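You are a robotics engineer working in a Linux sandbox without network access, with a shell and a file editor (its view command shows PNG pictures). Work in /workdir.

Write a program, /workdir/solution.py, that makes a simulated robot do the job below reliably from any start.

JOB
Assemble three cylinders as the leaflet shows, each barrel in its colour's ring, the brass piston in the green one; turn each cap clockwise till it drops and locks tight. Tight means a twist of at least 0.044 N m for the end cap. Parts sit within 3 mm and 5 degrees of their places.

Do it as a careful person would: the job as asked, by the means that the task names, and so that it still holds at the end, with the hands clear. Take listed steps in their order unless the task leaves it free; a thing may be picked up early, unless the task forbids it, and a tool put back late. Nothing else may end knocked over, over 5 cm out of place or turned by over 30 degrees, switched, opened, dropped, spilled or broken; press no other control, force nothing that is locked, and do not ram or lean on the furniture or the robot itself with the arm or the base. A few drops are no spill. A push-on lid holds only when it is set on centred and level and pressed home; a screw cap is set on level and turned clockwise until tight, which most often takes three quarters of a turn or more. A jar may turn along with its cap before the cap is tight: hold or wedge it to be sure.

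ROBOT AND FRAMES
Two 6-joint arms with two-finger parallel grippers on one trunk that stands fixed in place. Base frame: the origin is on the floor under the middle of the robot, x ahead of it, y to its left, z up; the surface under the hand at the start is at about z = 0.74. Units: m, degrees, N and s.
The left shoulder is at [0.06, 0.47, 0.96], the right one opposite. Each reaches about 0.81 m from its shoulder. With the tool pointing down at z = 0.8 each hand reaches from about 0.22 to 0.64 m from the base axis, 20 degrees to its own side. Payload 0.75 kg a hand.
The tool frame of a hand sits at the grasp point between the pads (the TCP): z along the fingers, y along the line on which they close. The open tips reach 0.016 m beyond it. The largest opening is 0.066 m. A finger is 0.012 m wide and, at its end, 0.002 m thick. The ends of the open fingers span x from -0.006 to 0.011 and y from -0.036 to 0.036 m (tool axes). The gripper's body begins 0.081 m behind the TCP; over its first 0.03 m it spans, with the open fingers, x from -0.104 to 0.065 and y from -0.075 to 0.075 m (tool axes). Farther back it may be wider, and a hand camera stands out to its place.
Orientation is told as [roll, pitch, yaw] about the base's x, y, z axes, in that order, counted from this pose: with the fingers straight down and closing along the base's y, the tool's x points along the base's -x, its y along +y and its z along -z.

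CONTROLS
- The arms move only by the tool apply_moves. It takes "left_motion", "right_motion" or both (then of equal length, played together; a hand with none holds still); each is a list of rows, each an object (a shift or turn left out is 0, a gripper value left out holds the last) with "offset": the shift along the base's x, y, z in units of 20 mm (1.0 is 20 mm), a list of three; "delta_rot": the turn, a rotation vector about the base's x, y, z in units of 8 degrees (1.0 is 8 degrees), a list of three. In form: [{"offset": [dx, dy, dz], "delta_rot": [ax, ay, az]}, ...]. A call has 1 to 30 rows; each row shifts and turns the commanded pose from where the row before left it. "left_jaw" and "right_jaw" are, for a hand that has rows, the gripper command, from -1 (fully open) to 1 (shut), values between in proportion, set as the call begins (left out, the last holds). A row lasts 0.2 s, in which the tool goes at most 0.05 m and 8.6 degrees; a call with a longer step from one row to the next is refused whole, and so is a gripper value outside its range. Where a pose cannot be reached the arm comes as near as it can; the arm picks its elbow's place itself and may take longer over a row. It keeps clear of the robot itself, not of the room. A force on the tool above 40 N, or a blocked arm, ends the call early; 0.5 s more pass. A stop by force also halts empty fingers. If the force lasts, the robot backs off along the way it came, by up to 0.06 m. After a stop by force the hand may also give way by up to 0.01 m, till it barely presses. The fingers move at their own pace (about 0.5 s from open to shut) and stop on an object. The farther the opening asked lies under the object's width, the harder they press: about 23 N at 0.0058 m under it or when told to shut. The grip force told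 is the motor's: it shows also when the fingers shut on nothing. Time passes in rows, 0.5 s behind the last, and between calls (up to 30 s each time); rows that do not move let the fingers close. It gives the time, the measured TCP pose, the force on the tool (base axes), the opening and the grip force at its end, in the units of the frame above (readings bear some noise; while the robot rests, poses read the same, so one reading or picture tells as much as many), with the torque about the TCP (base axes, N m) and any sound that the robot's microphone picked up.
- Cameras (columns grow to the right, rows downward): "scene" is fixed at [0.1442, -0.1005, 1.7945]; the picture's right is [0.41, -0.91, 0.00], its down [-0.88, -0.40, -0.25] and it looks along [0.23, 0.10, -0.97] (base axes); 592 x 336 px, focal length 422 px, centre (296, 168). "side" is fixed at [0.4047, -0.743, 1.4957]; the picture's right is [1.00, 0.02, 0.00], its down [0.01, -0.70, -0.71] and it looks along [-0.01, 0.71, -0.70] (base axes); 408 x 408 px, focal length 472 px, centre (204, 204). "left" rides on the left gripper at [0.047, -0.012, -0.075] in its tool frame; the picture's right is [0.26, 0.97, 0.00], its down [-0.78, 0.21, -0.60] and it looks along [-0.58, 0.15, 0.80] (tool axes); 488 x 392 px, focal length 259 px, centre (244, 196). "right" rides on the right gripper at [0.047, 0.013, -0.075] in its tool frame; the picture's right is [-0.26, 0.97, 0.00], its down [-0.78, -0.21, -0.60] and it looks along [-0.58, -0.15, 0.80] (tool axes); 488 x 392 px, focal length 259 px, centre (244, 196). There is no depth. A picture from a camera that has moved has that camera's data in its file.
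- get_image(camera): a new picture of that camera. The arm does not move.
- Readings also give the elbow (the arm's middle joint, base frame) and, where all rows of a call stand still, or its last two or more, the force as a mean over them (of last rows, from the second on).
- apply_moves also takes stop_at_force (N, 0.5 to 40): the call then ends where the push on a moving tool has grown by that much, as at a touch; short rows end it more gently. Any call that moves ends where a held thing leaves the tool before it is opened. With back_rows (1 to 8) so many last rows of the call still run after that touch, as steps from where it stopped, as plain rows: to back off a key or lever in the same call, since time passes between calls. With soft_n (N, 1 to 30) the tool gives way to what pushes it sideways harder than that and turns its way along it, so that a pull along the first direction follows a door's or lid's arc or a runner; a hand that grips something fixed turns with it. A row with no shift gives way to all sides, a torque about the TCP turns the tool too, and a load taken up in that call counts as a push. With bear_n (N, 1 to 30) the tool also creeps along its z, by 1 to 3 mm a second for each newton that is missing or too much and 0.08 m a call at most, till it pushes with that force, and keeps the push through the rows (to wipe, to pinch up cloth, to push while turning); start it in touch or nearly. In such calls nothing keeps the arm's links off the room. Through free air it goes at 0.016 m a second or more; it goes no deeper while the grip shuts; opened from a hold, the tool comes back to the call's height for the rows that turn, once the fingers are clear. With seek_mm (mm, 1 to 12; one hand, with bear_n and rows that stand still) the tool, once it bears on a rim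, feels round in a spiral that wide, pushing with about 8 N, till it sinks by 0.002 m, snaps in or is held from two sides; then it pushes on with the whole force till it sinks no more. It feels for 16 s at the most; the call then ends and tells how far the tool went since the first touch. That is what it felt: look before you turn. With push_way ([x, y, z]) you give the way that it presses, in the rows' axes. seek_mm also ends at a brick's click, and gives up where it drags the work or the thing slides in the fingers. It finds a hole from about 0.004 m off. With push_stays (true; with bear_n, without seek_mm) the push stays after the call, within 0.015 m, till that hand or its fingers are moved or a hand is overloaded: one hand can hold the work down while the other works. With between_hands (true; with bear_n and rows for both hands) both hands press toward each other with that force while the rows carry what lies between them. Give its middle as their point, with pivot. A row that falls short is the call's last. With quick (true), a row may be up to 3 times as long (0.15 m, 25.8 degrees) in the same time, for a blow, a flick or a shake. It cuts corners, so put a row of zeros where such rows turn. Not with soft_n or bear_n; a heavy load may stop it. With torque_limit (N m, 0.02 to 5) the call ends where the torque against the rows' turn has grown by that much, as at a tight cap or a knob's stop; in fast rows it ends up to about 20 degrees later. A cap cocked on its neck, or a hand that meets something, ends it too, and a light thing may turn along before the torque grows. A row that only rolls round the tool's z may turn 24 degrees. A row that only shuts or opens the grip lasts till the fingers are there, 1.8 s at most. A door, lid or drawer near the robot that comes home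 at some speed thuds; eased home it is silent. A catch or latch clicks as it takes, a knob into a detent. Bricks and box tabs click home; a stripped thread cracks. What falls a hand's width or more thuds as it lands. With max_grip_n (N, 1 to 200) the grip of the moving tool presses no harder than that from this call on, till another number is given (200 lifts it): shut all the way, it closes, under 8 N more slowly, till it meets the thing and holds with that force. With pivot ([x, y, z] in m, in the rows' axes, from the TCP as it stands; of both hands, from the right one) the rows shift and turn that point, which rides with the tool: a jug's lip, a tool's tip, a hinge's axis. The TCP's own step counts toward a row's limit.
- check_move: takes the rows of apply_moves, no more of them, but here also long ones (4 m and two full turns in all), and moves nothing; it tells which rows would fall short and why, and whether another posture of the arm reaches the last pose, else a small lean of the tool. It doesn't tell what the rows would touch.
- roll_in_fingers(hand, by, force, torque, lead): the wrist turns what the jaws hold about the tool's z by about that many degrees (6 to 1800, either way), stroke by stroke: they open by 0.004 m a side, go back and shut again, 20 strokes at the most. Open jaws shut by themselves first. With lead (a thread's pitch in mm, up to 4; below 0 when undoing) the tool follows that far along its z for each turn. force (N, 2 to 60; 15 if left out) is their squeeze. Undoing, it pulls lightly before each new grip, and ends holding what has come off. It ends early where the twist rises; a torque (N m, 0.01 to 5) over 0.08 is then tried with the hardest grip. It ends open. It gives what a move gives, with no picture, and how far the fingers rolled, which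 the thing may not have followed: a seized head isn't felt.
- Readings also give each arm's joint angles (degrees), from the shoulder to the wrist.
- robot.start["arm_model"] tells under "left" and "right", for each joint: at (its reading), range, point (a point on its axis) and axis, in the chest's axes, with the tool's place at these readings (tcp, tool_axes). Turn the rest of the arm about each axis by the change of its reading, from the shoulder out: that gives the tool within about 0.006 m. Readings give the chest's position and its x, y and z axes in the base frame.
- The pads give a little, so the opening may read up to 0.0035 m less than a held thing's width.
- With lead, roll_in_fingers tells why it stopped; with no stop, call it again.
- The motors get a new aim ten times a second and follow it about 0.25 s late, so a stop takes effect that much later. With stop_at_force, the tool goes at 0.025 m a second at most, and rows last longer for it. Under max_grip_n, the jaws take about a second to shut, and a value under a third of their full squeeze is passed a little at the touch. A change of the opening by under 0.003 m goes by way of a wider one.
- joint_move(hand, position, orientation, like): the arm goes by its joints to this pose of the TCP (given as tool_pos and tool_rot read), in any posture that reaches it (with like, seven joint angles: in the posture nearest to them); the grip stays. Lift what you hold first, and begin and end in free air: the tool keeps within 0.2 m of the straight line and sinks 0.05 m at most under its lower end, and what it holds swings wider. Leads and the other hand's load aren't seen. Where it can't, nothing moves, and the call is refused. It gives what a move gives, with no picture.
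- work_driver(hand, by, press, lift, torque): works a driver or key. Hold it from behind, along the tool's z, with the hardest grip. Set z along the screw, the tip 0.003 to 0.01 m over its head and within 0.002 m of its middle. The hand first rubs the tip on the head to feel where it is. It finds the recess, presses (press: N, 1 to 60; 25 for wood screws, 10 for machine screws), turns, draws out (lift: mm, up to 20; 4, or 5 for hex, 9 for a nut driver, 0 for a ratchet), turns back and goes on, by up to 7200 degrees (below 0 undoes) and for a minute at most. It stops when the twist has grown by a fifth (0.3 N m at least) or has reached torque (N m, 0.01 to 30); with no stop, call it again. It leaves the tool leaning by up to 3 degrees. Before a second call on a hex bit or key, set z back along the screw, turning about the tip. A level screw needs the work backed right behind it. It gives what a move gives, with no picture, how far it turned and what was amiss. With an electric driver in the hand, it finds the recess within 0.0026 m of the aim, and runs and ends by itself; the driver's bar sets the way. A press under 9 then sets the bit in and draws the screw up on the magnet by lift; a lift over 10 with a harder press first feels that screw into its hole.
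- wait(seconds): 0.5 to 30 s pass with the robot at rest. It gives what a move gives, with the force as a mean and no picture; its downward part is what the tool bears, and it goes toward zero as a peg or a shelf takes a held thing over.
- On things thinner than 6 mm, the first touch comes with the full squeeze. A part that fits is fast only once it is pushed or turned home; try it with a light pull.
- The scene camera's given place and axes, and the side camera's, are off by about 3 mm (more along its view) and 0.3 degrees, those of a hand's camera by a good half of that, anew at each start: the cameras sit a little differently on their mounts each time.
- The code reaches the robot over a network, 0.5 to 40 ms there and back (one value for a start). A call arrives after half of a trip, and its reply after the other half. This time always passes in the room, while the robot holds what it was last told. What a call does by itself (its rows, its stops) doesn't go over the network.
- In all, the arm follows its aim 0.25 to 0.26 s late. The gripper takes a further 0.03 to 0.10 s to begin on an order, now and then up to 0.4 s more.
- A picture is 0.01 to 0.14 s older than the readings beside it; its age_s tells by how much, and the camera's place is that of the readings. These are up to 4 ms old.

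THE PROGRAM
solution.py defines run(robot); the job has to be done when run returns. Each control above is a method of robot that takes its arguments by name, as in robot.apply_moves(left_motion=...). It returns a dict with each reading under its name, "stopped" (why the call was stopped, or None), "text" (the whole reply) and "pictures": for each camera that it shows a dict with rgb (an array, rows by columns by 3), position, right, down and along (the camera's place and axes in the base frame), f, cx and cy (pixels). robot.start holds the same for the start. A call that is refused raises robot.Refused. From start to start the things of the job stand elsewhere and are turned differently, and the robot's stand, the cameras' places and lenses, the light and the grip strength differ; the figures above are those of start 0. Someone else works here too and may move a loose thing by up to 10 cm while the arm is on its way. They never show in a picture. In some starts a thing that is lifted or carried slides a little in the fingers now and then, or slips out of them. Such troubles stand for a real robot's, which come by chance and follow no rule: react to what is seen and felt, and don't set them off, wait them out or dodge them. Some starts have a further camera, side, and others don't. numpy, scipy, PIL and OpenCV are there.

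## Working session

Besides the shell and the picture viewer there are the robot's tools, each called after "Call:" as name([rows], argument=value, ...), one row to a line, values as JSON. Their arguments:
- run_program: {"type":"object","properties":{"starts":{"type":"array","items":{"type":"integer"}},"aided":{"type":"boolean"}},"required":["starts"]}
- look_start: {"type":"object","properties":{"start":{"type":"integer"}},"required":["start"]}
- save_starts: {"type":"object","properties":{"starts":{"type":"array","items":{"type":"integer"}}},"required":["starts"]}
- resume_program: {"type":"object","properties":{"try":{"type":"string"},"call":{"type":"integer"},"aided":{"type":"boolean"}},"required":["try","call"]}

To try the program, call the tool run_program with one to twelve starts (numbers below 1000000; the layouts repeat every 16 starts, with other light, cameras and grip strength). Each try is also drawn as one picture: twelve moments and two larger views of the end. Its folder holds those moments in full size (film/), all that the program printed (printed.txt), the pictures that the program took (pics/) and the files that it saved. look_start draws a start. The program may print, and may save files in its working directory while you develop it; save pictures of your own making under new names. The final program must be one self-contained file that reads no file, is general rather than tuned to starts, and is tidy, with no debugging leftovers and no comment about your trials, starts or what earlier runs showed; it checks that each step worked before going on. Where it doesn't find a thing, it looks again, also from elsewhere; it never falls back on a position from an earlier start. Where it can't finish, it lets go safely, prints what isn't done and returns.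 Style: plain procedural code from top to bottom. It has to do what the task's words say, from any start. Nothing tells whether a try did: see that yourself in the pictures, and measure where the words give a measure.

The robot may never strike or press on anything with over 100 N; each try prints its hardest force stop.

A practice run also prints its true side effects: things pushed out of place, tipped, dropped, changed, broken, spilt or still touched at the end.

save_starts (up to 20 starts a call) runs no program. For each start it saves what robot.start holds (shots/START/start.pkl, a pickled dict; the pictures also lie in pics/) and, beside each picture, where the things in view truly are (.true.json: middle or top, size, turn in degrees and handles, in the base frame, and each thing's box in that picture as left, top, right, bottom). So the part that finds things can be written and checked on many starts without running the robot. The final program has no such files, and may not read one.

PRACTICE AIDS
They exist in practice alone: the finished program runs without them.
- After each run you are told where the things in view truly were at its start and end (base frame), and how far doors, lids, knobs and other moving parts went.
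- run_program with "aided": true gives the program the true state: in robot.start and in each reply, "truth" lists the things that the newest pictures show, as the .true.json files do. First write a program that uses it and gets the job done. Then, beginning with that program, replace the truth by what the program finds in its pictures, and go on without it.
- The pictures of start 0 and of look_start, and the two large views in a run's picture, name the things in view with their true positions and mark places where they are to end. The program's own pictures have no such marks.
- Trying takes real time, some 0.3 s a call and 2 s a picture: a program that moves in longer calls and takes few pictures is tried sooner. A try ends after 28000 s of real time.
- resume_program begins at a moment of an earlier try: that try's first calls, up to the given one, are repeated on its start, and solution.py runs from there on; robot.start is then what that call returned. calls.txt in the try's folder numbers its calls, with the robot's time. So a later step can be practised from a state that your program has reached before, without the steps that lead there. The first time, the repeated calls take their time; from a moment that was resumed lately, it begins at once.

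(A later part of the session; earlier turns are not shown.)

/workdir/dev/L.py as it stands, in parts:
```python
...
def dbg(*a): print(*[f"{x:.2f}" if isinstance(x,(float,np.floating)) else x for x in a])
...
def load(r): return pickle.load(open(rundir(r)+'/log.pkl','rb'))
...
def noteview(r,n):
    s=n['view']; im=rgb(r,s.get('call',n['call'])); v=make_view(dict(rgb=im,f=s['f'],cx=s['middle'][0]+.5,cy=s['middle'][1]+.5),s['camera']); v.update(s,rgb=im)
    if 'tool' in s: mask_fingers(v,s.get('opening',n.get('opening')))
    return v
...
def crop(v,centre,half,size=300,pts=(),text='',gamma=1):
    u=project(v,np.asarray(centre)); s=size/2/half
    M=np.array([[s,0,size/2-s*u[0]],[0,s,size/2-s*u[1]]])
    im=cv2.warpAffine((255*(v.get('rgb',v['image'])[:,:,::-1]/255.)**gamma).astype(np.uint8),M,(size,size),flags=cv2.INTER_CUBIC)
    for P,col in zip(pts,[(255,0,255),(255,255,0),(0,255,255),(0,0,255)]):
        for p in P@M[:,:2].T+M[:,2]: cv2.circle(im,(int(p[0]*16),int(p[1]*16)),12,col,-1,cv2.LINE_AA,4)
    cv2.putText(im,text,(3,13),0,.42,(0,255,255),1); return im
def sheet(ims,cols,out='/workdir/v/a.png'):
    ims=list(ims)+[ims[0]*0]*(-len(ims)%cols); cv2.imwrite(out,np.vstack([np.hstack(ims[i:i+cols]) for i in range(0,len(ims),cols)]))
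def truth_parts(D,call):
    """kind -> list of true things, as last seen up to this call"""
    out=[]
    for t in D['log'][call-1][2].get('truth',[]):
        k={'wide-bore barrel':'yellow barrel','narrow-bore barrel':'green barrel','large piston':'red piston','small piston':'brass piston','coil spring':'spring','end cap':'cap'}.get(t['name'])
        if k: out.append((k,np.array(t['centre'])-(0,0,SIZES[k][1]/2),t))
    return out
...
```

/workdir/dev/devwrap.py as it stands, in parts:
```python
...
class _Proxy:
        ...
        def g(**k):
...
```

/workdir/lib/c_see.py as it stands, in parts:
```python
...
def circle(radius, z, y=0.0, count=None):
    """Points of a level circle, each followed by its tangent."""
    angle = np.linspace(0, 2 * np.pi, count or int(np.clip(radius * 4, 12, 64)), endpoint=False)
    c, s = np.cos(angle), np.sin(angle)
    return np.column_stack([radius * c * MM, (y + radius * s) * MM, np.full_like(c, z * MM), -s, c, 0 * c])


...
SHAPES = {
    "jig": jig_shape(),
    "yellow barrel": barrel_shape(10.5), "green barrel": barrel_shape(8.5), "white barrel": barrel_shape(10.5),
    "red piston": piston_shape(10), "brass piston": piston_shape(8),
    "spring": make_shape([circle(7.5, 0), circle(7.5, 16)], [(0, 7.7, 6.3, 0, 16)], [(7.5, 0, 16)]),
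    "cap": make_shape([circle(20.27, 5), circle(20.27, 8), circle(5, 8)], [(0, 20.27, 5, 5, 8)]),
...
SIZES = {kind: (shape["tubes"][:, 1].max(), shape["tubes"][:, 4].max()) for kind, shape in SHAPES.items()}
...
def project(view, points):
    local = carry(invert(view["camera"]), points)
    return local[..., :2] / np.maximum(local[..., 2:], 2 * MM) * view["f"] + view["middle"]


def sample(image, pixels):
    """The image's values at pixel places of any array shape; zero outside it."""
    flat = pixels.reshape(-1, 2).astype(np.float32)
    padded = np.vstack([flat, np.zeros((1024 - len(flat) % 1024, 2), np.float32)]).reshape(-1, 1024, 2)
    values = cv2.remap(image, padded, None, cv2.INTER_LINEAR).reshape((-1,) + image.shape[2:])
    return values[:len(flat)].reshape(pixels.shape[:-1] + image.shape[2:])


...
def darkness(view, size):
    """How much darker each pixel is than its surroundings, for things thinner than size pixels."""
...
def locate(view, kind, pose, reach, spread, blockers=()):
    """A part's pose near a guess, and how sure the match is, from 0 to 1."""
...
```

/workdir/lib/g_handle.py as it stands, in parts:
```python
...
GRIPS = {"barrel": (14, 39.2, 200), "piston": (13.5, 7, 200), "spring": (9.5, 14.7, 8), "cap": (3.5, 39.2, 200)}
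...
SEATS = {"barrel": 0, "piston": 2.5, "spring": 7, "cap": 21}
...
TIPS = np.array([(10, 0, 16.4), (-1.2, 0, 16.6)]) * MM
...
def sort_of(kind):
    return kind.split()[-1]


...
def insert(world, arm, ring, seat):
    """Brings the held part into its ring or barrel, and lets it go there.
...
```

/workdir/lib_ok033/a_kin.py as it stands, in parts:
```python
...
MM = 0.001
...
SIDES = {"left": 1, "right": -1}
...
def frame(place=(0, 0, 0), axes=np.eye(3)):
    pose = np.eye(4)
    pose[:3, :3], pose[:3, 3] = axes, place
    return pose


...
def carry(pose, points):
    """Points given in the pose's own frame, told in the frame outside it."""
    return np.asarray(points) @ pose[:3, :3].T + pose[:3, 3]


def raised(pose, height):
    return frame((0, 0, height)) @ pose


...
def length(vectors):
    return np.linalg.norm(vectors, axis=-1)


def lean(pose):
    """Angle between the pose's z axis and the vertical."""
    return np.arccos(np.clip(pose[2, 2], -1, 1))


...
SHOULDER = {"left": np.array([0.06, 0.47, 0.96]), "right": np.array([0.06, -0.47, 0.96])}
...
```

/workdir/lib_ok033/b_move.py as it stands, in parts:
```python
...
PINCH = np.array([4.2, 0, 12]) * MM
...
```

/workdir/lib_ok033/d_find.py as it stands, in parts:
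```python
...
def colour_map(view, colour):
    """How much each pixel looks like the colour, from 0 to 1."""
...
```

```bash
cd /workdir/dev; python3 - <<'EOF'
from L import *
D=load('034_start13')
for h in ('left','right'): print(D['start']['arm_model'][h]['range'])
EOF
grep -h "fell short\|short" ../runs/*/dbg.txt ../runs/*/printed.txt | cut -c1-260 | head; grep -n "JOINT_HIGH =" ../lib_old*/a_kin.py; ls ../exp; python3 - <<'EOF'
import sys; sys.path.insert(0,'/workdir/dev')
from L import *
Ls=pickle.load(open('/workdir/dev/layouts.pkl','rb'))
for k in sorted(Ls):
    R=sorted(((min(length(np.array(t['centre'][:2])-SHOULDER[h][:2]) for h in SIDES),t['name'],t['centre'][:2]) for t in Ls[k] if any(w in t['name'] for w in('barrel','piston','spring','end cap'))),reverse=True)
    print(k,[('%.3f'%r,n.split()[-1],c) for r,n,c in R[:2]],[t['centre'][:2] for t in Ls[k] if t['name']=='leaflet'])
EOF
```

```text
[[-175.0, 175.0], [-104.0, 70.0], [0.0, 0.0], [2.0, 178.0], [-175.0, 175.0], [-105.0, 126.0], [-175.0, 175.0]]
[[-175.0, 175.0], [-104.0, 70.0], [0.0, 0.0], [2.0, 178.0], [-175.0, 175.0], [-105.0, 126.0], [-175.0, 175.0]]
../lib_old1/a_kin.py:77:JOINT_HIGH = np.array([120, 66, 160, 120, 120, 170]) * DEG
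../lib_old2/a_kin.py:81:JOINT_HIGH = np.array([120, 66, 160, 120, 120, 170]) * DEG
../lib_old3/a_kin.py:81:JOINT_HIGH = np.array([120, 66, 160, 120, 120, 170]) * DEG
cm.py
e1.py
e1run.py
e2.py
x.py
x1.py
0 [('0.600', 'spring', [0.65, -0.359]), ('0.593', 'piston', [0.544, -0.128])] [[0.735, -0.088]]
1 [('0.714', 'piston', [0.734, -0.235]), ('0.682', 'spring', [0.585, 0.034])] [[0.75, 0.006]]
2 [('0.705', 'spring', [0.59, -0.005]), ('0.660', 'piston', [0.563, -0.043])] [[0.766, 0.086]]
3 [('0.629', 'barrel', [0.512, -0.033]), ('0.611', 'piston', [0.653, -0.324])] [[0.706, -0.033]]
4 [('0.627', 'barrel', [0.533, -0.058]), ('0.612', 'spring', [0.594, -0.172])] [[0.748, 0.045]]
5 [('0.531', 'piston', [0.349, -0.025]), ('0.497', 'piston', [0.312, 0.042])] [[0.703, 0.005]]
6 [('0.674', 'piston', [0.723, -0.351]), ('0.668', 'barrel', [0.586, -0.059])] [[0.769, -0.033]]
7 [('0.576', 'spring', [0.473, -0.068]), ('0.558', 'barrel', [0.445, 0.066])] [[0.649, -0.101]]
8 [('0.653', 'piston', [0.569, -0.061]), ('0.614', 'piston', [0.589, -0.159])] [[0.763, 0.008]]
9 [('0.652', 'spring', [0.54, -0.029]), ('0.643', 'piston', [0.566, -0.073])] [[0.731, -0.134]]
10 [('0.673', 'spring', [0.691, -0.235]), ('0.629', 'barrel', [0.537, 0.06])] [[0.73, 0.042]]
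11 [('0.700', 'barrel', [0.601, 0.026]), ('0.687', 'spring', [0.597, -0.042])] [[0.767, 0.117]]
12 [('0.634', 'barrel', [0.512, -0.026]), ('0.621', 'piston', [0.544, -0.081])] [[0.722, -0.018]]
13 [('0.689', 'piston', [0.573, -0.01]), ('0.679', 'spring', [0.698, -0.237])] []
14 [('0.585', 'piston', [0.604, -0.254]), ('0.576', 'piston', [0.471, -0.067])] [[0.667, -0.011]]
15 [('0.649', 'barrel', [0.57, 0.069]), ('0.601', 'spring', [0.571, -0.153])] []
```

```bash
cd /workdir/dev; cat > t38.py <<'EOF'
from L import *
import re
R={}
for d in sorted(sum([glob.glob('/workdir/runs/%s*'%a) for a in sys.argv[1:]],[])):
    for l in open(d+'/dbg.txt'):
        m=re.match(r'\[(\d+)\]   cap ([\d.]+) \[([^\]]*)\] T<cap (-?\d+),(-?\d+),(\d+) y(-?\d+) t(\d+)> T<barrel (-?\d+),(-?\d+),(\d+) y(-?\d+)',l)
        if m:
            o=np.array(m.group(3).split(),float); g=[int(x) for x in m.groups()[3:]]
            R.setdefault((g[2],min(g[4]//2*2,6)),[]).append('%.0f:%.1f/%.1f/%.1f'%(float(m.group(2))*100,o[2],length(o[3:5]),length(o[:2])))
for k in sorted(R): print(k,*sorted(R[k],key=lambda s:float(s.split(':')[1].split('/')[0])))
EOF
python3 t38.py 033 034
```

```text
(779, 0) 82:-1.3/0.3/0.7 79:-0.9/0.3/0.3 86:-0.9/0.5/1.3 77:-0.7/0.7/0.5 88:-0.7/0.6/0.9 86:-0.7/0.4/0.7 88:-0.6/0.8/0.9 80:-0.6/0.3/0.2 88:-0.6/0.1/0.1 93:-0.6/0.1/1.4 87:-0.5/0.8/0.1 83:-0.5/0.2/0.4 75:-0.4/0.1/0.4 81:-0.4/0.3/1.1 79:-0.3/0.9/0.2 80:-0.3/0.5/0.1 89:-0.3/0.4/0.7 81:-0.3/1.0/0.2 90:-0.3/0.2/0.6 77:-0.3/1.4/0.4 73:-0.2/0.7/0.2 80:-0.2/0.7/0.2 82:-0.2/1.4/0.9 94:-0.2/0.7/2.0 78:-0.2/1.1/0.2 83:-0.2/0.3/0.3 87:-0.2/1.0/0.5 79:-0.1/0.2/0.3 86:-0.1/0.2/0.2 76:-0.1/0.8/1.8 87:-0.1/1.4/1.2 88:-0.1/0.8/0.2 80:-0.1/0.5/2.1 79:-0.1/0.3/0.2 90:-0.1/0.7/0.1 84:-0.0/0.5/0.4 86:0.0/0.5/0.4 82:0.0/0.7/0.6 79:0.0/1.7/0.4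 87:0.1/0.0/0.8 79:0.1/0.1/0.3 78:0.1/1.1/0.3 73:0.1/0.9/0.5 87:0.1/1.2/0.6 81:0.1/0.2/0.1 83:0.1/0.4/0.2 78:0.2/0.8/0.2 88:0.2/0.5/1.1 77:0.2/1.1/0.3 80:0.3/0.8/0.1 81:0.4/1.5/0.3 83:0.4/0.9/2.3 83:0.4/0.6/3.0 79:0.4/1.0/1.0 83:0.5/0.6/1.1 84:0.5/1.2/0.7 77:0.5/0.7/0.4 82:0.5/0.6/1.7 82:0.6/1.2/0.9 78:0.6/1.2/0.5 83:0.6/0.9/0.6 80:0.6/1.2/0.9 79:0.6/1.1/0.6 85:0.6/1.3/0.1 73:0.6/1.3/0.3 84:0.7/0.7/0.6 79:0.7/0.2/0.1 87:0.8/3.1/0.9 76:0.8/0.6/0.3 82:0.9/1.2/1.4 75:0.9/1.8/0.7 67:1.0/1.2/0.3 81:1.1/2.6/0.2 95:1.1/1.2/0.6
(780, 0) 85:-0.0/0.1/0.2 82:0.1/0.6/0.5
(782, 4) 76:1.6/4.1/0.7 68:1.8/3.3/0.4 79:2.0/4.0/1.2 81:2.1/3.7/2.2 82:2.1/4.7/2.2 78:2.1/3.9/1.8 78:2.2/4.5/0.9 82:2.3/4.4/2.1 78:2.5/3.6/0.7 79:2.6/4.5/2.9 77:2.7/4.2/0.8 77:2.8/3.7/2.0 79:2.8/4.3/2.8 79:3.1/3.2/1.0 75:3.3/2.2/0.5
(782, 6) 79:3.9/6.9/2.7
(783, 0) 36:-0.7/1.5/4.0
(783, 6) 75:2.4/6.1/3.6
```

```bash
cd /workdir/dev; cat > t39.py <<'EOF'
from L import *
ims=[]
for r in sys.argv[2:]:
    D=load(r)
    for n in [n for n in D['notes'] if n['tag']==sys.argv[1]][:9]:
        v=noteview(r,n); k,p=n['fits'][0]; p=p.copy(); p[2,3]-=SEATS[sort_of(k)]*MM
        ims.append(crop(v,carry(p,(0,0,.02)),36,170,gamma=.8))
sheet(ims,9)
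EOF
python3 t39.py oblique 034_start0 034_start5 034_start14; cp ../v/a.png ../v/b.png;  python3 t39.py seated 034_start0 034_start5 034_start14; python3 -c "
import cv2,numpy as np
cv2.imwrite('../v/a.png',np.vstack([cv2.imread('../v/b.png'),cv2.imread('../v/a.png')]))"
```

```text
(no output)
```

View /workdir/v/a.png

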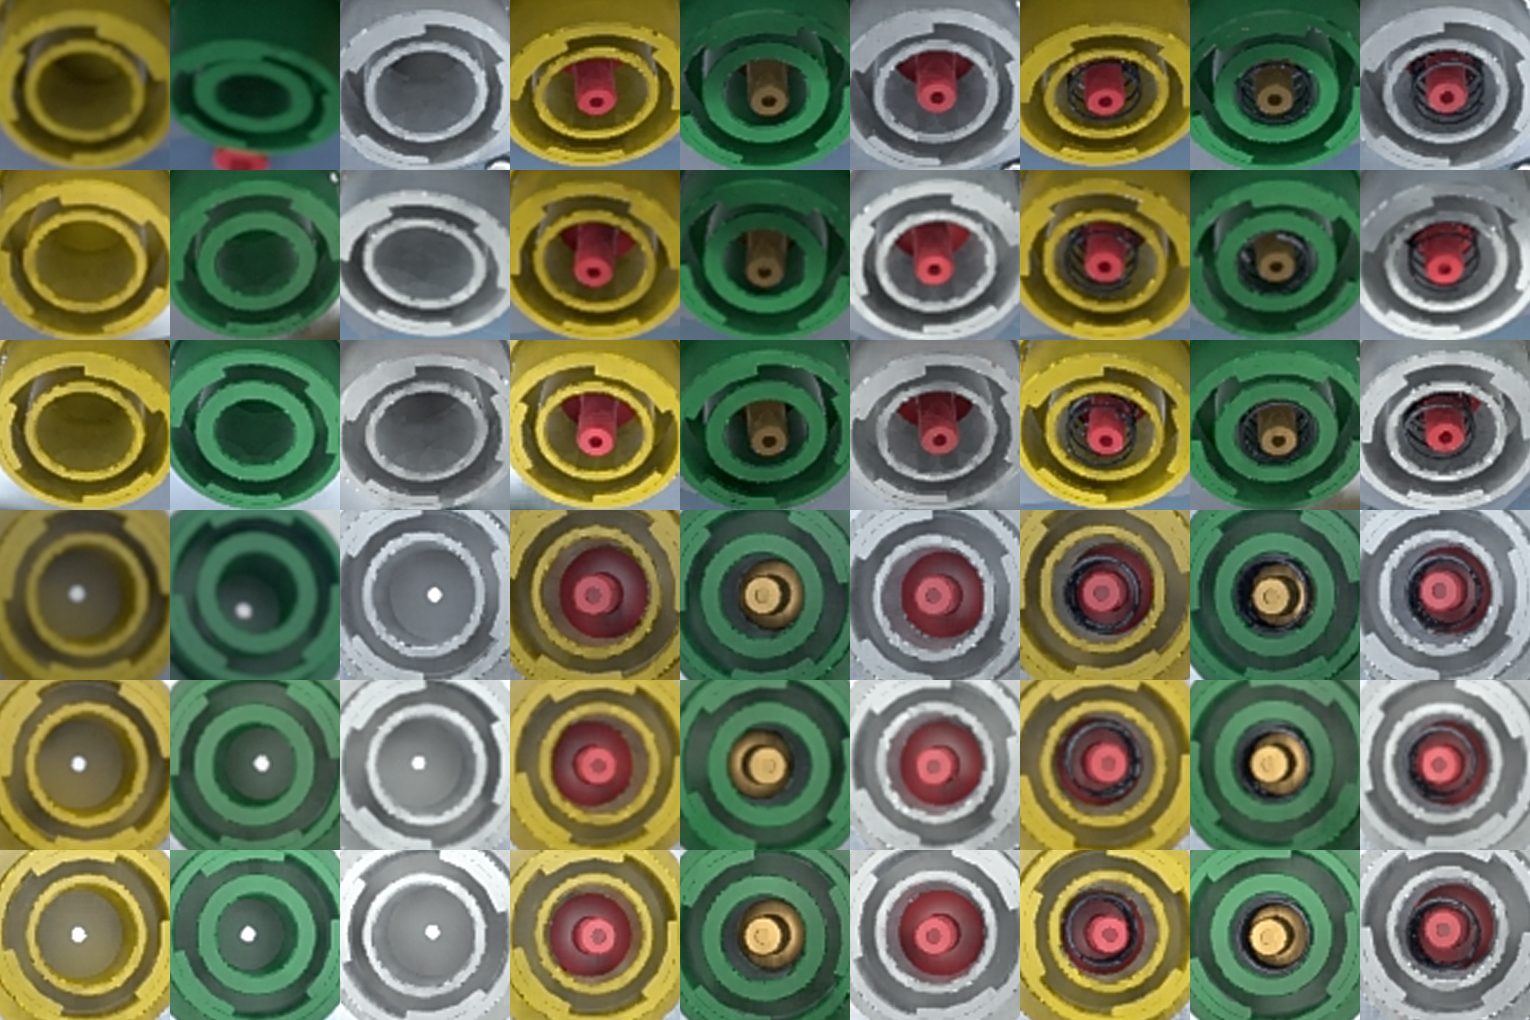

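```bash
cd /workdir/dev; cat > t40.py <<'EOF'
from L import *
R={}
BORES={'yellow':10.5,'green':8.5,'white':10.5}
def on_circle(v,image,axis,r,z):
    px=project(v,carry(axis,circle(r,z)[:,:3])); return sample(image,px)[sample(v['clear'],px)>.99]
for d in sorted(glob.glob('/workdir/runs/034*')+(glob.glob('/workdir/runs/033*') if sys.argv[1]=='seated' else [])):
    D=load(d)
    for n in [n for n in D['notes'] if n['tag']==sys.argv[1]]:
        k,axis=n['fits'][0]; s=n.get('sort',sort_of(k)); v=noteview(d,n); ring=n['ring']
        if s=='cap': continue
        if sys.argv[1]=='seated': axis=locate(v,ring+' barrel',raised(frame(axis[:3,3]),-SEATS[s]*MM),3*MM,(1,1,.3,.1,.1,.01))[0]
        col='brass' if ring=='green' else 'red'
        def add(a,x): R.setdefault(a,[]).append(x)
        add(('rod',col,s=='barrel'),on_circle(v,colour_map(v,col),axis,2.6,24.5).mean())
        rim=on_circle(v,v['image'],axis,(12.55+BORES[ring])/2,23.4); m=np.median(rim,0)
        add(('rim',s),np.mean(length(rim-m)>.4*length(m)))
        if s!='barrel':
            add(('dark',ring,s),np.mean([on_circle(v,darkness(v,9),axis,r,23).mean() for r in (5.5,6.5,7.5)]))
            add(('low',ring,s),np.percentile(np.vstack([on_circle(v,v['image'],axis,r,23) for r in (5.5,6.5,7.5)]).max(1),30)/m.max())
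            if ring=='green': add(('green',ring,s),np.mean([on_circle(v,colour_map(v,'green'),axis,r,23).mean() for r in (5.5,6.5,7.5)]))
        else:
            q,sc=locate(v,ring+' barrel',axis,2*MM,(2,2,2,5,5,.01)); add(('barrel','score'),sc); add(('barrel','h'),((q-axis)[2,3]+.02*lean(q))*100)
for k,v in sorted(R.items()): v=sorted(v); print(k,len(v),*['%.0f'%(100*x) for x in (v if len(v)<16 else v[:7]+v[-7:])])
EOF
python3 t40.py oblique; python3 t40.py seated
```

```text
('barrel', 'h') 27 1 2 3 3 4 4 4 8 8 9 9 10 15 18
('barrel', 'score') 27 64 70 71 74 74 74 75 80 80 81 81 82 82 84
('dark', 'green', 'piston') 8 29 30 30 30 31 32 32 35
('dark', 'green', 'spring') 8 32 32 33 34 35 38 42 42
('dark', 'white', 'piston') 8 12 12 12 12 12 14 14 15
('dark', 'white', 'spring') 7 19 19 20 24 24 26 26
('dark', 'yellow', 'piston') 9 14 17 17 17 18 18 19 19 20
('dark', 'yellow', 'spring') 8 18 21 22 22 22 25 25 27
('green', 'green', 'piston') 8 58 61 61 63 64 65 67 72
('green', 'green', 'spring') 8 24 32 33 35 41 44 46 49
('low', 'green', 'piston') 8 22 25 27 27 27 28 28 30
('low', 'green', 'spring') 8 20 22 22 22 23 23 24 26
('low', 'white', 'piston') 8 33 35 35 35 36 36 36 36
('low', 'white', 'spring') 7 22 24 24 26 26 27 27
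('low', 'yellow', 'piston') 9 34 34 35 35 36 36 36 37 41
('low', 'yellow', 'spring') 8 21 23 23 24 25 25 26 28
('rim', 'barrel') 27 0 0 0 0 0 0 0 0 0 0 13 13 19 26
('rim', 'piston') 25 0 0 0 0 0 0 0 0 0 0 0 17 17 29
('rim', 'spring') 23 0 0 0 0 0 0 0 0 0 0 0 17 17 19
('rod', 'brass', False) 16 100 100 100 100 100 100 100 100 100 100 100 100 100 100
('rod', 'brass', True) 9 0 0 0 0 0 0 0 0 0
('rod', 'red', False) 32 100 100 100 100 100 100 100 100 100 100 100 100 100 100
('rod', 'red', True) 18 0 0 0 0 0 0 0 0 0 0 0 0 0 0
('barrel', 'h') 51 -6 -5 -4 -4 -3 -3 -3 6 6 6 6 7 8 13
('barrel', 'score') 51 76 77 78 82 84 84 84 97 98 98 99 99 99 99
('dark', 'green', 'piston') 15 17 17 18 21 22 22 22 23 25 25 25 27 28 28 29
('dark', 'green', 'spring') 15 25 25 29 29 29 31 31 32 33 33 34 34 35 36 40
('dark', 'white', 'piston') 15 19 19 19 19 19 20 20 21 21 22 22 22 22 23 24
('dark', 'white', 'spring') 14 19 21 24 24 26 27 27 28 28 29 30 30 30 33
('dark', 'yellow', 'piston') 17 15 17 17 17 17 17 17 18 18 19 19 19 20 22
('dark', 'yellow', 'spring') 15 16 21 22 22 22 23 24 24 25 25 26 26 29 29 30
('green', 'green', 'piston') 15 6 8 8 9 11 13 13 13 14 15 17 17 17 18 29
('green', 'green', 'spring') 15 1 2 2 2 3 3 3 4 4 5 5 5 5 6 7
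('low', 'green', 'piston') 15 32 33 35 35 35 36 36 36 37 37 38 39 39 40 41
('low', 'green', 'spring') 15 21 22 23 26 29 30 30 31 31 32 32 35 35 37 40
('low', 'white', 'piston') 15 38 40 40 42 42 42 43 45 45 46 46 46 46 47 47
('low', 'white', 'spring') 14 20 21 22 22 22 24 25 26 27 28 29 30 32 33
('low', 'yellow', 'piston') 17 41 42 42 42 43 43 43 45 45 46 46 47 47 48
('low', 'yellow', 'spring') 15 22 23 23 26 26 26 27 28 28 29 29 30 32 32 45
('rim', 'barrel') 51 0 0 0 0 0 0 0 0 0 0 0 0 0 0
('rim', 'piston') 47 0 0 0 0 0 0 0 0 0 0 0 0 0 0
('rim', 'spring') 44 0 0 0 0 0 0 0 0 0 0 0 0 7 26
('rod', 'brass', False) 30 92 100 100 100 100 100 100 100 100 100 100 100 100 100
('rod', 'brass', True) 17 0 0 0 0 0 0 0 0 0 0 0 0 0 1
('rod', 'red', False) 61 66 100 100 100 100 100 100 100 100 100 100 100 100 100
('rod', 'red', True) 34 0 0 0 0 0 0 0 0 0 0 0 0 0 0
```

```bash
cd /workdir/dev; cat > t41.py <<'EOF'
from L import *
R={}
for d in sorted(glob.glob('/workdir/runs/03[34]*')):
    D=load(d)
    for n in [n for n in D['notes'] if n['tag']=='seated']:
        k,axis=n['fits'][0]; s=n.get('sort',sort_of(k)); ring=n['ring']
        if s in('cap','barrel'): continue
        v=noteview(d,n)
        axis=locate(v,ring+' barrel',raised(frame(axis[:3,3]),-SEATS[s]*MM),3*MM,(1,1,.3,.1,.1,.01))[0]
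        b=SHAPES[ring+' barrel']['tubes'][1,2]/MM
        def on(r,z): return sample(v['image'],project(v,carry(axis,circle(r,z,count=36)[:,:3])))
        rim=np.median(on((b+12.55)/2,23.4),0)
        A=np.array([on(r,22) for r in np.arange(4.5,b,.5)])
        for w in (1,2):
            val=((1+w)*A[...,:2].max(-1)-w*A[...,2])/rim.max()
            R.setdefault((w,ring,s),[]).append(np.median(val.min(0)))
for k,v in sorted(R.items()): v=sorted(v); print(k,len(v),*['%.0f'%(100*x) for x in v])
EOF
python3 t41.py
cat > t42.py <<'EOF'
from L import *
# true slides of held parts: change of the part's place in the read tool frame between calls
for d in sorted(sum([glob.glob('/workdir/runs/%s*'%a) for a in sys.argv[1:]],[])):
    D=load(d); out=[]; prev=None
    for n in [n for n in D['notes'] if n['tag']=='held']:
        k,p=n['fits'][0]; T=n['view']['tool']
        c=[x[2] for x in truth_parts(D,n['call']) if sort_of(x[0])==sort_of(k)]
        if not c: continue
        t=min(c,key=lambda t:length(t['centre']-p[:3,3])); h=(t['centre'][2]-carry(T,PINCH)[2])/MM
        if prev and n['call']-prev[0]<12 and abs(h-prev[1])>2.5: out.append('%d %s %.1f'%(n['call'],k,h-prev[1]))
        if (not prev or n['call']-prev[0]>12):
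            e=(t['centre'][2]-SIZES[k][1]/2-carry(T,TIPS)[:,2].min())/MM+GRIPS[sort_of(k)][0]
            if abs(e)>3: out.append('(%d %s first %.1f)'%(n['call'],k,e))
        prev=(n['call'],h)
    print(d.split('/')[-1],*out)
EOF
python3 t42.py 033 034
```

```text
(1, 'green', 'piston') 15 35 38 39 39 39 40 41 41 42 42 43 44 44 45 45
(1, 'green', 'spring') 15 15 19 20 21 21 24 24 25 27 27 28 30 31 31 36
(1, 'white', 'piston') 15 42 43 43 47 47 47 48 50 51 52 52 53 54 54 58
(1, 'white', 'spring') 14 15 16 17 18 19 21 21 22 23 24 25 29 31 32
(1, 'yellow', 'piston') 17 63 63 64 64 64 64 65 65 66 67 67 68 68 70 70 71 72
(1, 'yellow', 'spring') 15 18 19 19 19 20 20 22 23 24 25 25 25 26 27 43
(2, 'green', 'piston') 15 38 43 43 45 45 46 46 47 48 48 49 50 51 53 54
(2, 'green', 'spring') 15 16 16 18 19 21 23 23 25 27 27 28 29 31 31 39
(2, 'white', 'piston') 15 41 41 42 48 49 51 52 53 55 56 57 58 60 63 64
(2, 'white', 'spring') 14 13 14 16 16 19 20 21 21 22 26 26 31 34 38
(2, 'yellow', 'piston') 17 84 84 85 85 85 88 88 89 89 90 90 91 91 92 95 95 97
(2, 'yellow', 'spring') 15 17 18 19 19 21 22 22 22 23 25 26 27 28 33 52
033_start1
033_start10 (99 green barrel first 3.1) 102 green barrel -3.6
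033_start11 (133 white barrel first -3.1)
033_start3
033_start4 116 green barrel -2.8 162 white barrel -3.9 (444 cap first 3.8)
033_start7
033_start8 100 green barrel -2.8
033_start9 (279 red piston first 4.1)
034_start0 97 green barrel -3.0 190 red piston -4.6
034_start1
034_start12 98 green barrel -2.6 183 red piston -2.8
034_start13 (52 yellow barrel first -3.6) (171 red piston first -3.4)
034_start14
034_start15 127 white barrel 3.1
034_start2
034_start5 98 green barrel -2.9 (138 white barrel first 3.4) 141 white barrel -4.7
034_start6 (105 green barrel first 4.0) 190 red piston -2.6 317 spring -3.1
```

```bash
cd /workdir/dev; cat > t41.py <<'EOF'
from L import *
R={};I=[]
for d in sorted(glob.glob('/workdir/runs/03[34]*')):
    D=load(d); base={}
    for n in [n for n in D['notes'] if n['tag']=='seated']:
        k,axis=n['fits'][0]; s=n.get('sort',sort_of(k)); ring=n['ring']
        if s in('cap','barrel'): continue
        v=noteview(d,n)
        axis=locate(v,ring+' barrel',raised(frame(axis[:3,3]),-SEATS[s]*MM),3*MM,(1,1,.3,.1,.1,.01))[0]
        b=SHAPES[ring+' barrel']['tubes'][1,2]/MM
        def on(r,z): return sample(v['image'],project(v,carry(axis,circle(r,z,count=36)[:,:3])))
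        rims=on((b+12.55)/2,23.4); rim=np.median(rims,0)
        A=np.array([on(r,22) for r in np.arange(4.5,b,.5)])
        val=np.median(((2*A[...,:2].max(-1)-A[...,2])/rim.max()).min(0)); dirt=np.mean(length(rims-rim)>.4*length(rim))
        im=crop(v,carry(axis,(0,0,.02)),36,190,gamma=.8,text='%s %.2f %.2f'%(d[14:],val,dirt))
        if s=='piston': base[ring]=(val,im)
        else: R.setdefault(ring,[]).append(val/base[ring][0]); I.append((val/base[ring][0]+5*dirt,im,base[ring][1]))
for k,v in sorted(R.items()): v=sorted(v); print(k,len(v),*['%.0f'%(100*x) for x in v])
I.sort(key=lambda x:-x[0]); sheet([x[1] for x in I[:7]]+[x[2] for x in I[:7]],7)
EOF
python3 t41.py
```

```text
green 15 40 49 54 54 57 57 59 59 60 63 63 70 70 77 86
white 14 34 35 35 37 39 42 43 46 49 49 52 54 55 60
yellow 15 28 28 29 29 30 32 33 33 35 35 38 38 39 39 63
```

View /workdir/v/a.png

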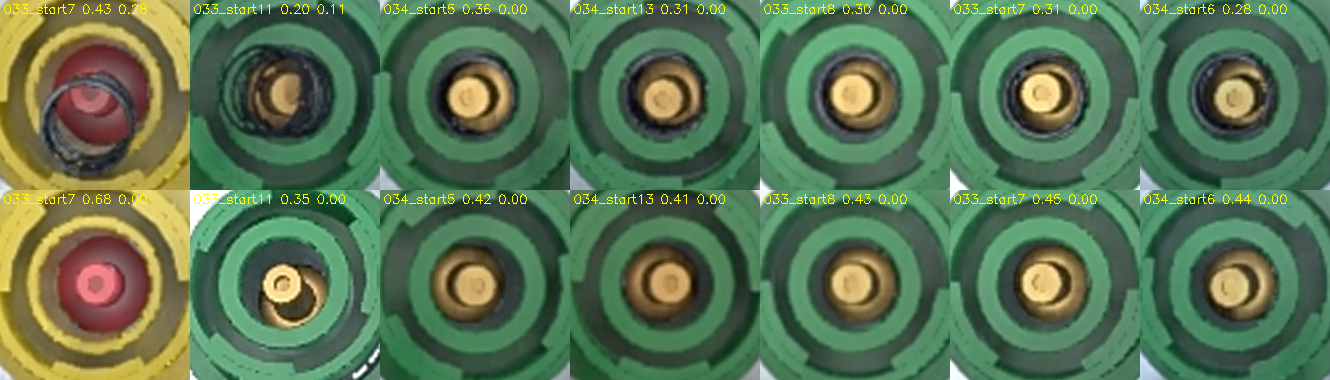

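```bash
cd /workdir/dev; cat > t41b.py <<'EOF'
from L import *
X=[]
for d in sorted(glob.glob('/workdir/runs/03[34]*')):
    D=load(d); base={}
    for n in [n for n in D['notes'] if n['tag']=='seated']:
        k,axis=n['fits'][0]; s=n.get('sort',sort_of(k)); ring=n['ring']
        if s in('cap','barrel'): continue
        v=noteview(d,n)
        axis=locate(v,ring+' barrel',raised(frame(axis[:3,3]),-SEATS[s]*MM),3*MM,(1,1,.3,.1,.1,.01))[0]
        b=SHAPES[ring+' barrel']['tubes'][1,2]/MM
        def on(r,z): return sample(v['image'],project(v,carry(axis,circle(r,z,count=60)[:,:3])))
        X.append((ring,s,on((b+12.55)/2,23.4),np.array([on(r,22) for r in np.arange(4.5,b,.5)]),on(b+1,23.4)))
pickle.dump(X,open('/tmp/X.pkl','wb'))
EOF
python3 t41b.py; python3 - <<'EOF'
import pickle,numpy as np
X=pickle.load(open('/tmp/X.pkl','rb'))
for r0 in (0,2,3):
  for w in (.5,1,2):
    for pc in (15,30):
        o=[]
        for ring in('green','white','yellow'):
            V={s:[np.percentile((((1+w)*A[r0:,:,:2].max(-1)-w*A[r0:,:,2])/np.median(rims,0).max()).min(0),pc) for g,t,rims,A,_ in X if g==ring and t==s] for s in('piston','spring')}
            o.append('%.2f|%.2f'%(max(V['spring']),min(V['piston'])))
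        print(r0,w,pc,*o)
for j in (2,4):
  for th in (.2,.25,.3,.4): print(j,th,np.round(sorted(np.mean(np.linalg.norm(x[j]-np.median(x[j],0),axis=1)>th*np.linalg.norm(np.median(x[j],0))) for x in X)[-6:],2))
EOF
```

```text
0 0.5 15 0.19|0.25 0.11|0.34 0.23|0.44
0 0.5 30 0.21|0.30 0.19|0.38 0.30|0.46
0 1 15 0.18|0.27 0.12|0.35 0.22|0.53
0 1 30 0.23|0.32 0.18|0.38 0.30|0.57
0 2 15 0.17|0.28 0.12|0.31 0.19|0.71
0 2 30 0.22|0.35 0.16|0.33 0.33|0.75
2 0.5 15 0.19|0.25 0.11|0.34 0.24|0.44
2 0.5 30 0.21|0.30 0.20|0.38 0.31|0.46
2 1 15 0.18|0.27 0.12|0.35 0.24|0.53
2 1 30 0.23|0.32 0.19|0.38 0.35|0.57
2 2 15 0.17|0.28 0.12|0.31 0.24|0.71
2 2 30 0.22|0.35 0.17|0.33 0.39|0.75
3 0.5 15 0.19|0.25 0.13|0.34 0.24|0.44
3 0.5 30 0.22|0.30 0.20|0.38 0.33|0.46
3 1 15 0.18|0.27 0.12|0.35 0.26|0.53
3 1 30 0.23|0.32 0.19|0.38 0.37|0.57
3 2 15 0.18|0.28 0.12|0.31 0.25|0.71
3 2 30 0.22|0.35 0.17|0.33 0.41|0.76
2 0.2 [0.03 0.05 0.1  0.1  0.23 0.3 ]
2 0.25 [0.   0.   0.   0.   0.17 0.28]
2 0.3 [0.   0.   0.   0.   0.12 0.27]
2 0.4 [0.   0.   0.   0.   0.08 0.27]
4 0.2 [0.03 0.05 0.08 0.1  0.3  0.35]
4 0.25 [0.   0.   0.   0.   0.28 0.35]
4 0.3 [0.   0.   0.   0.   0.27 0.35]
4 0.4 [0.   0.   0.   0.   0.27 0.28]
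```

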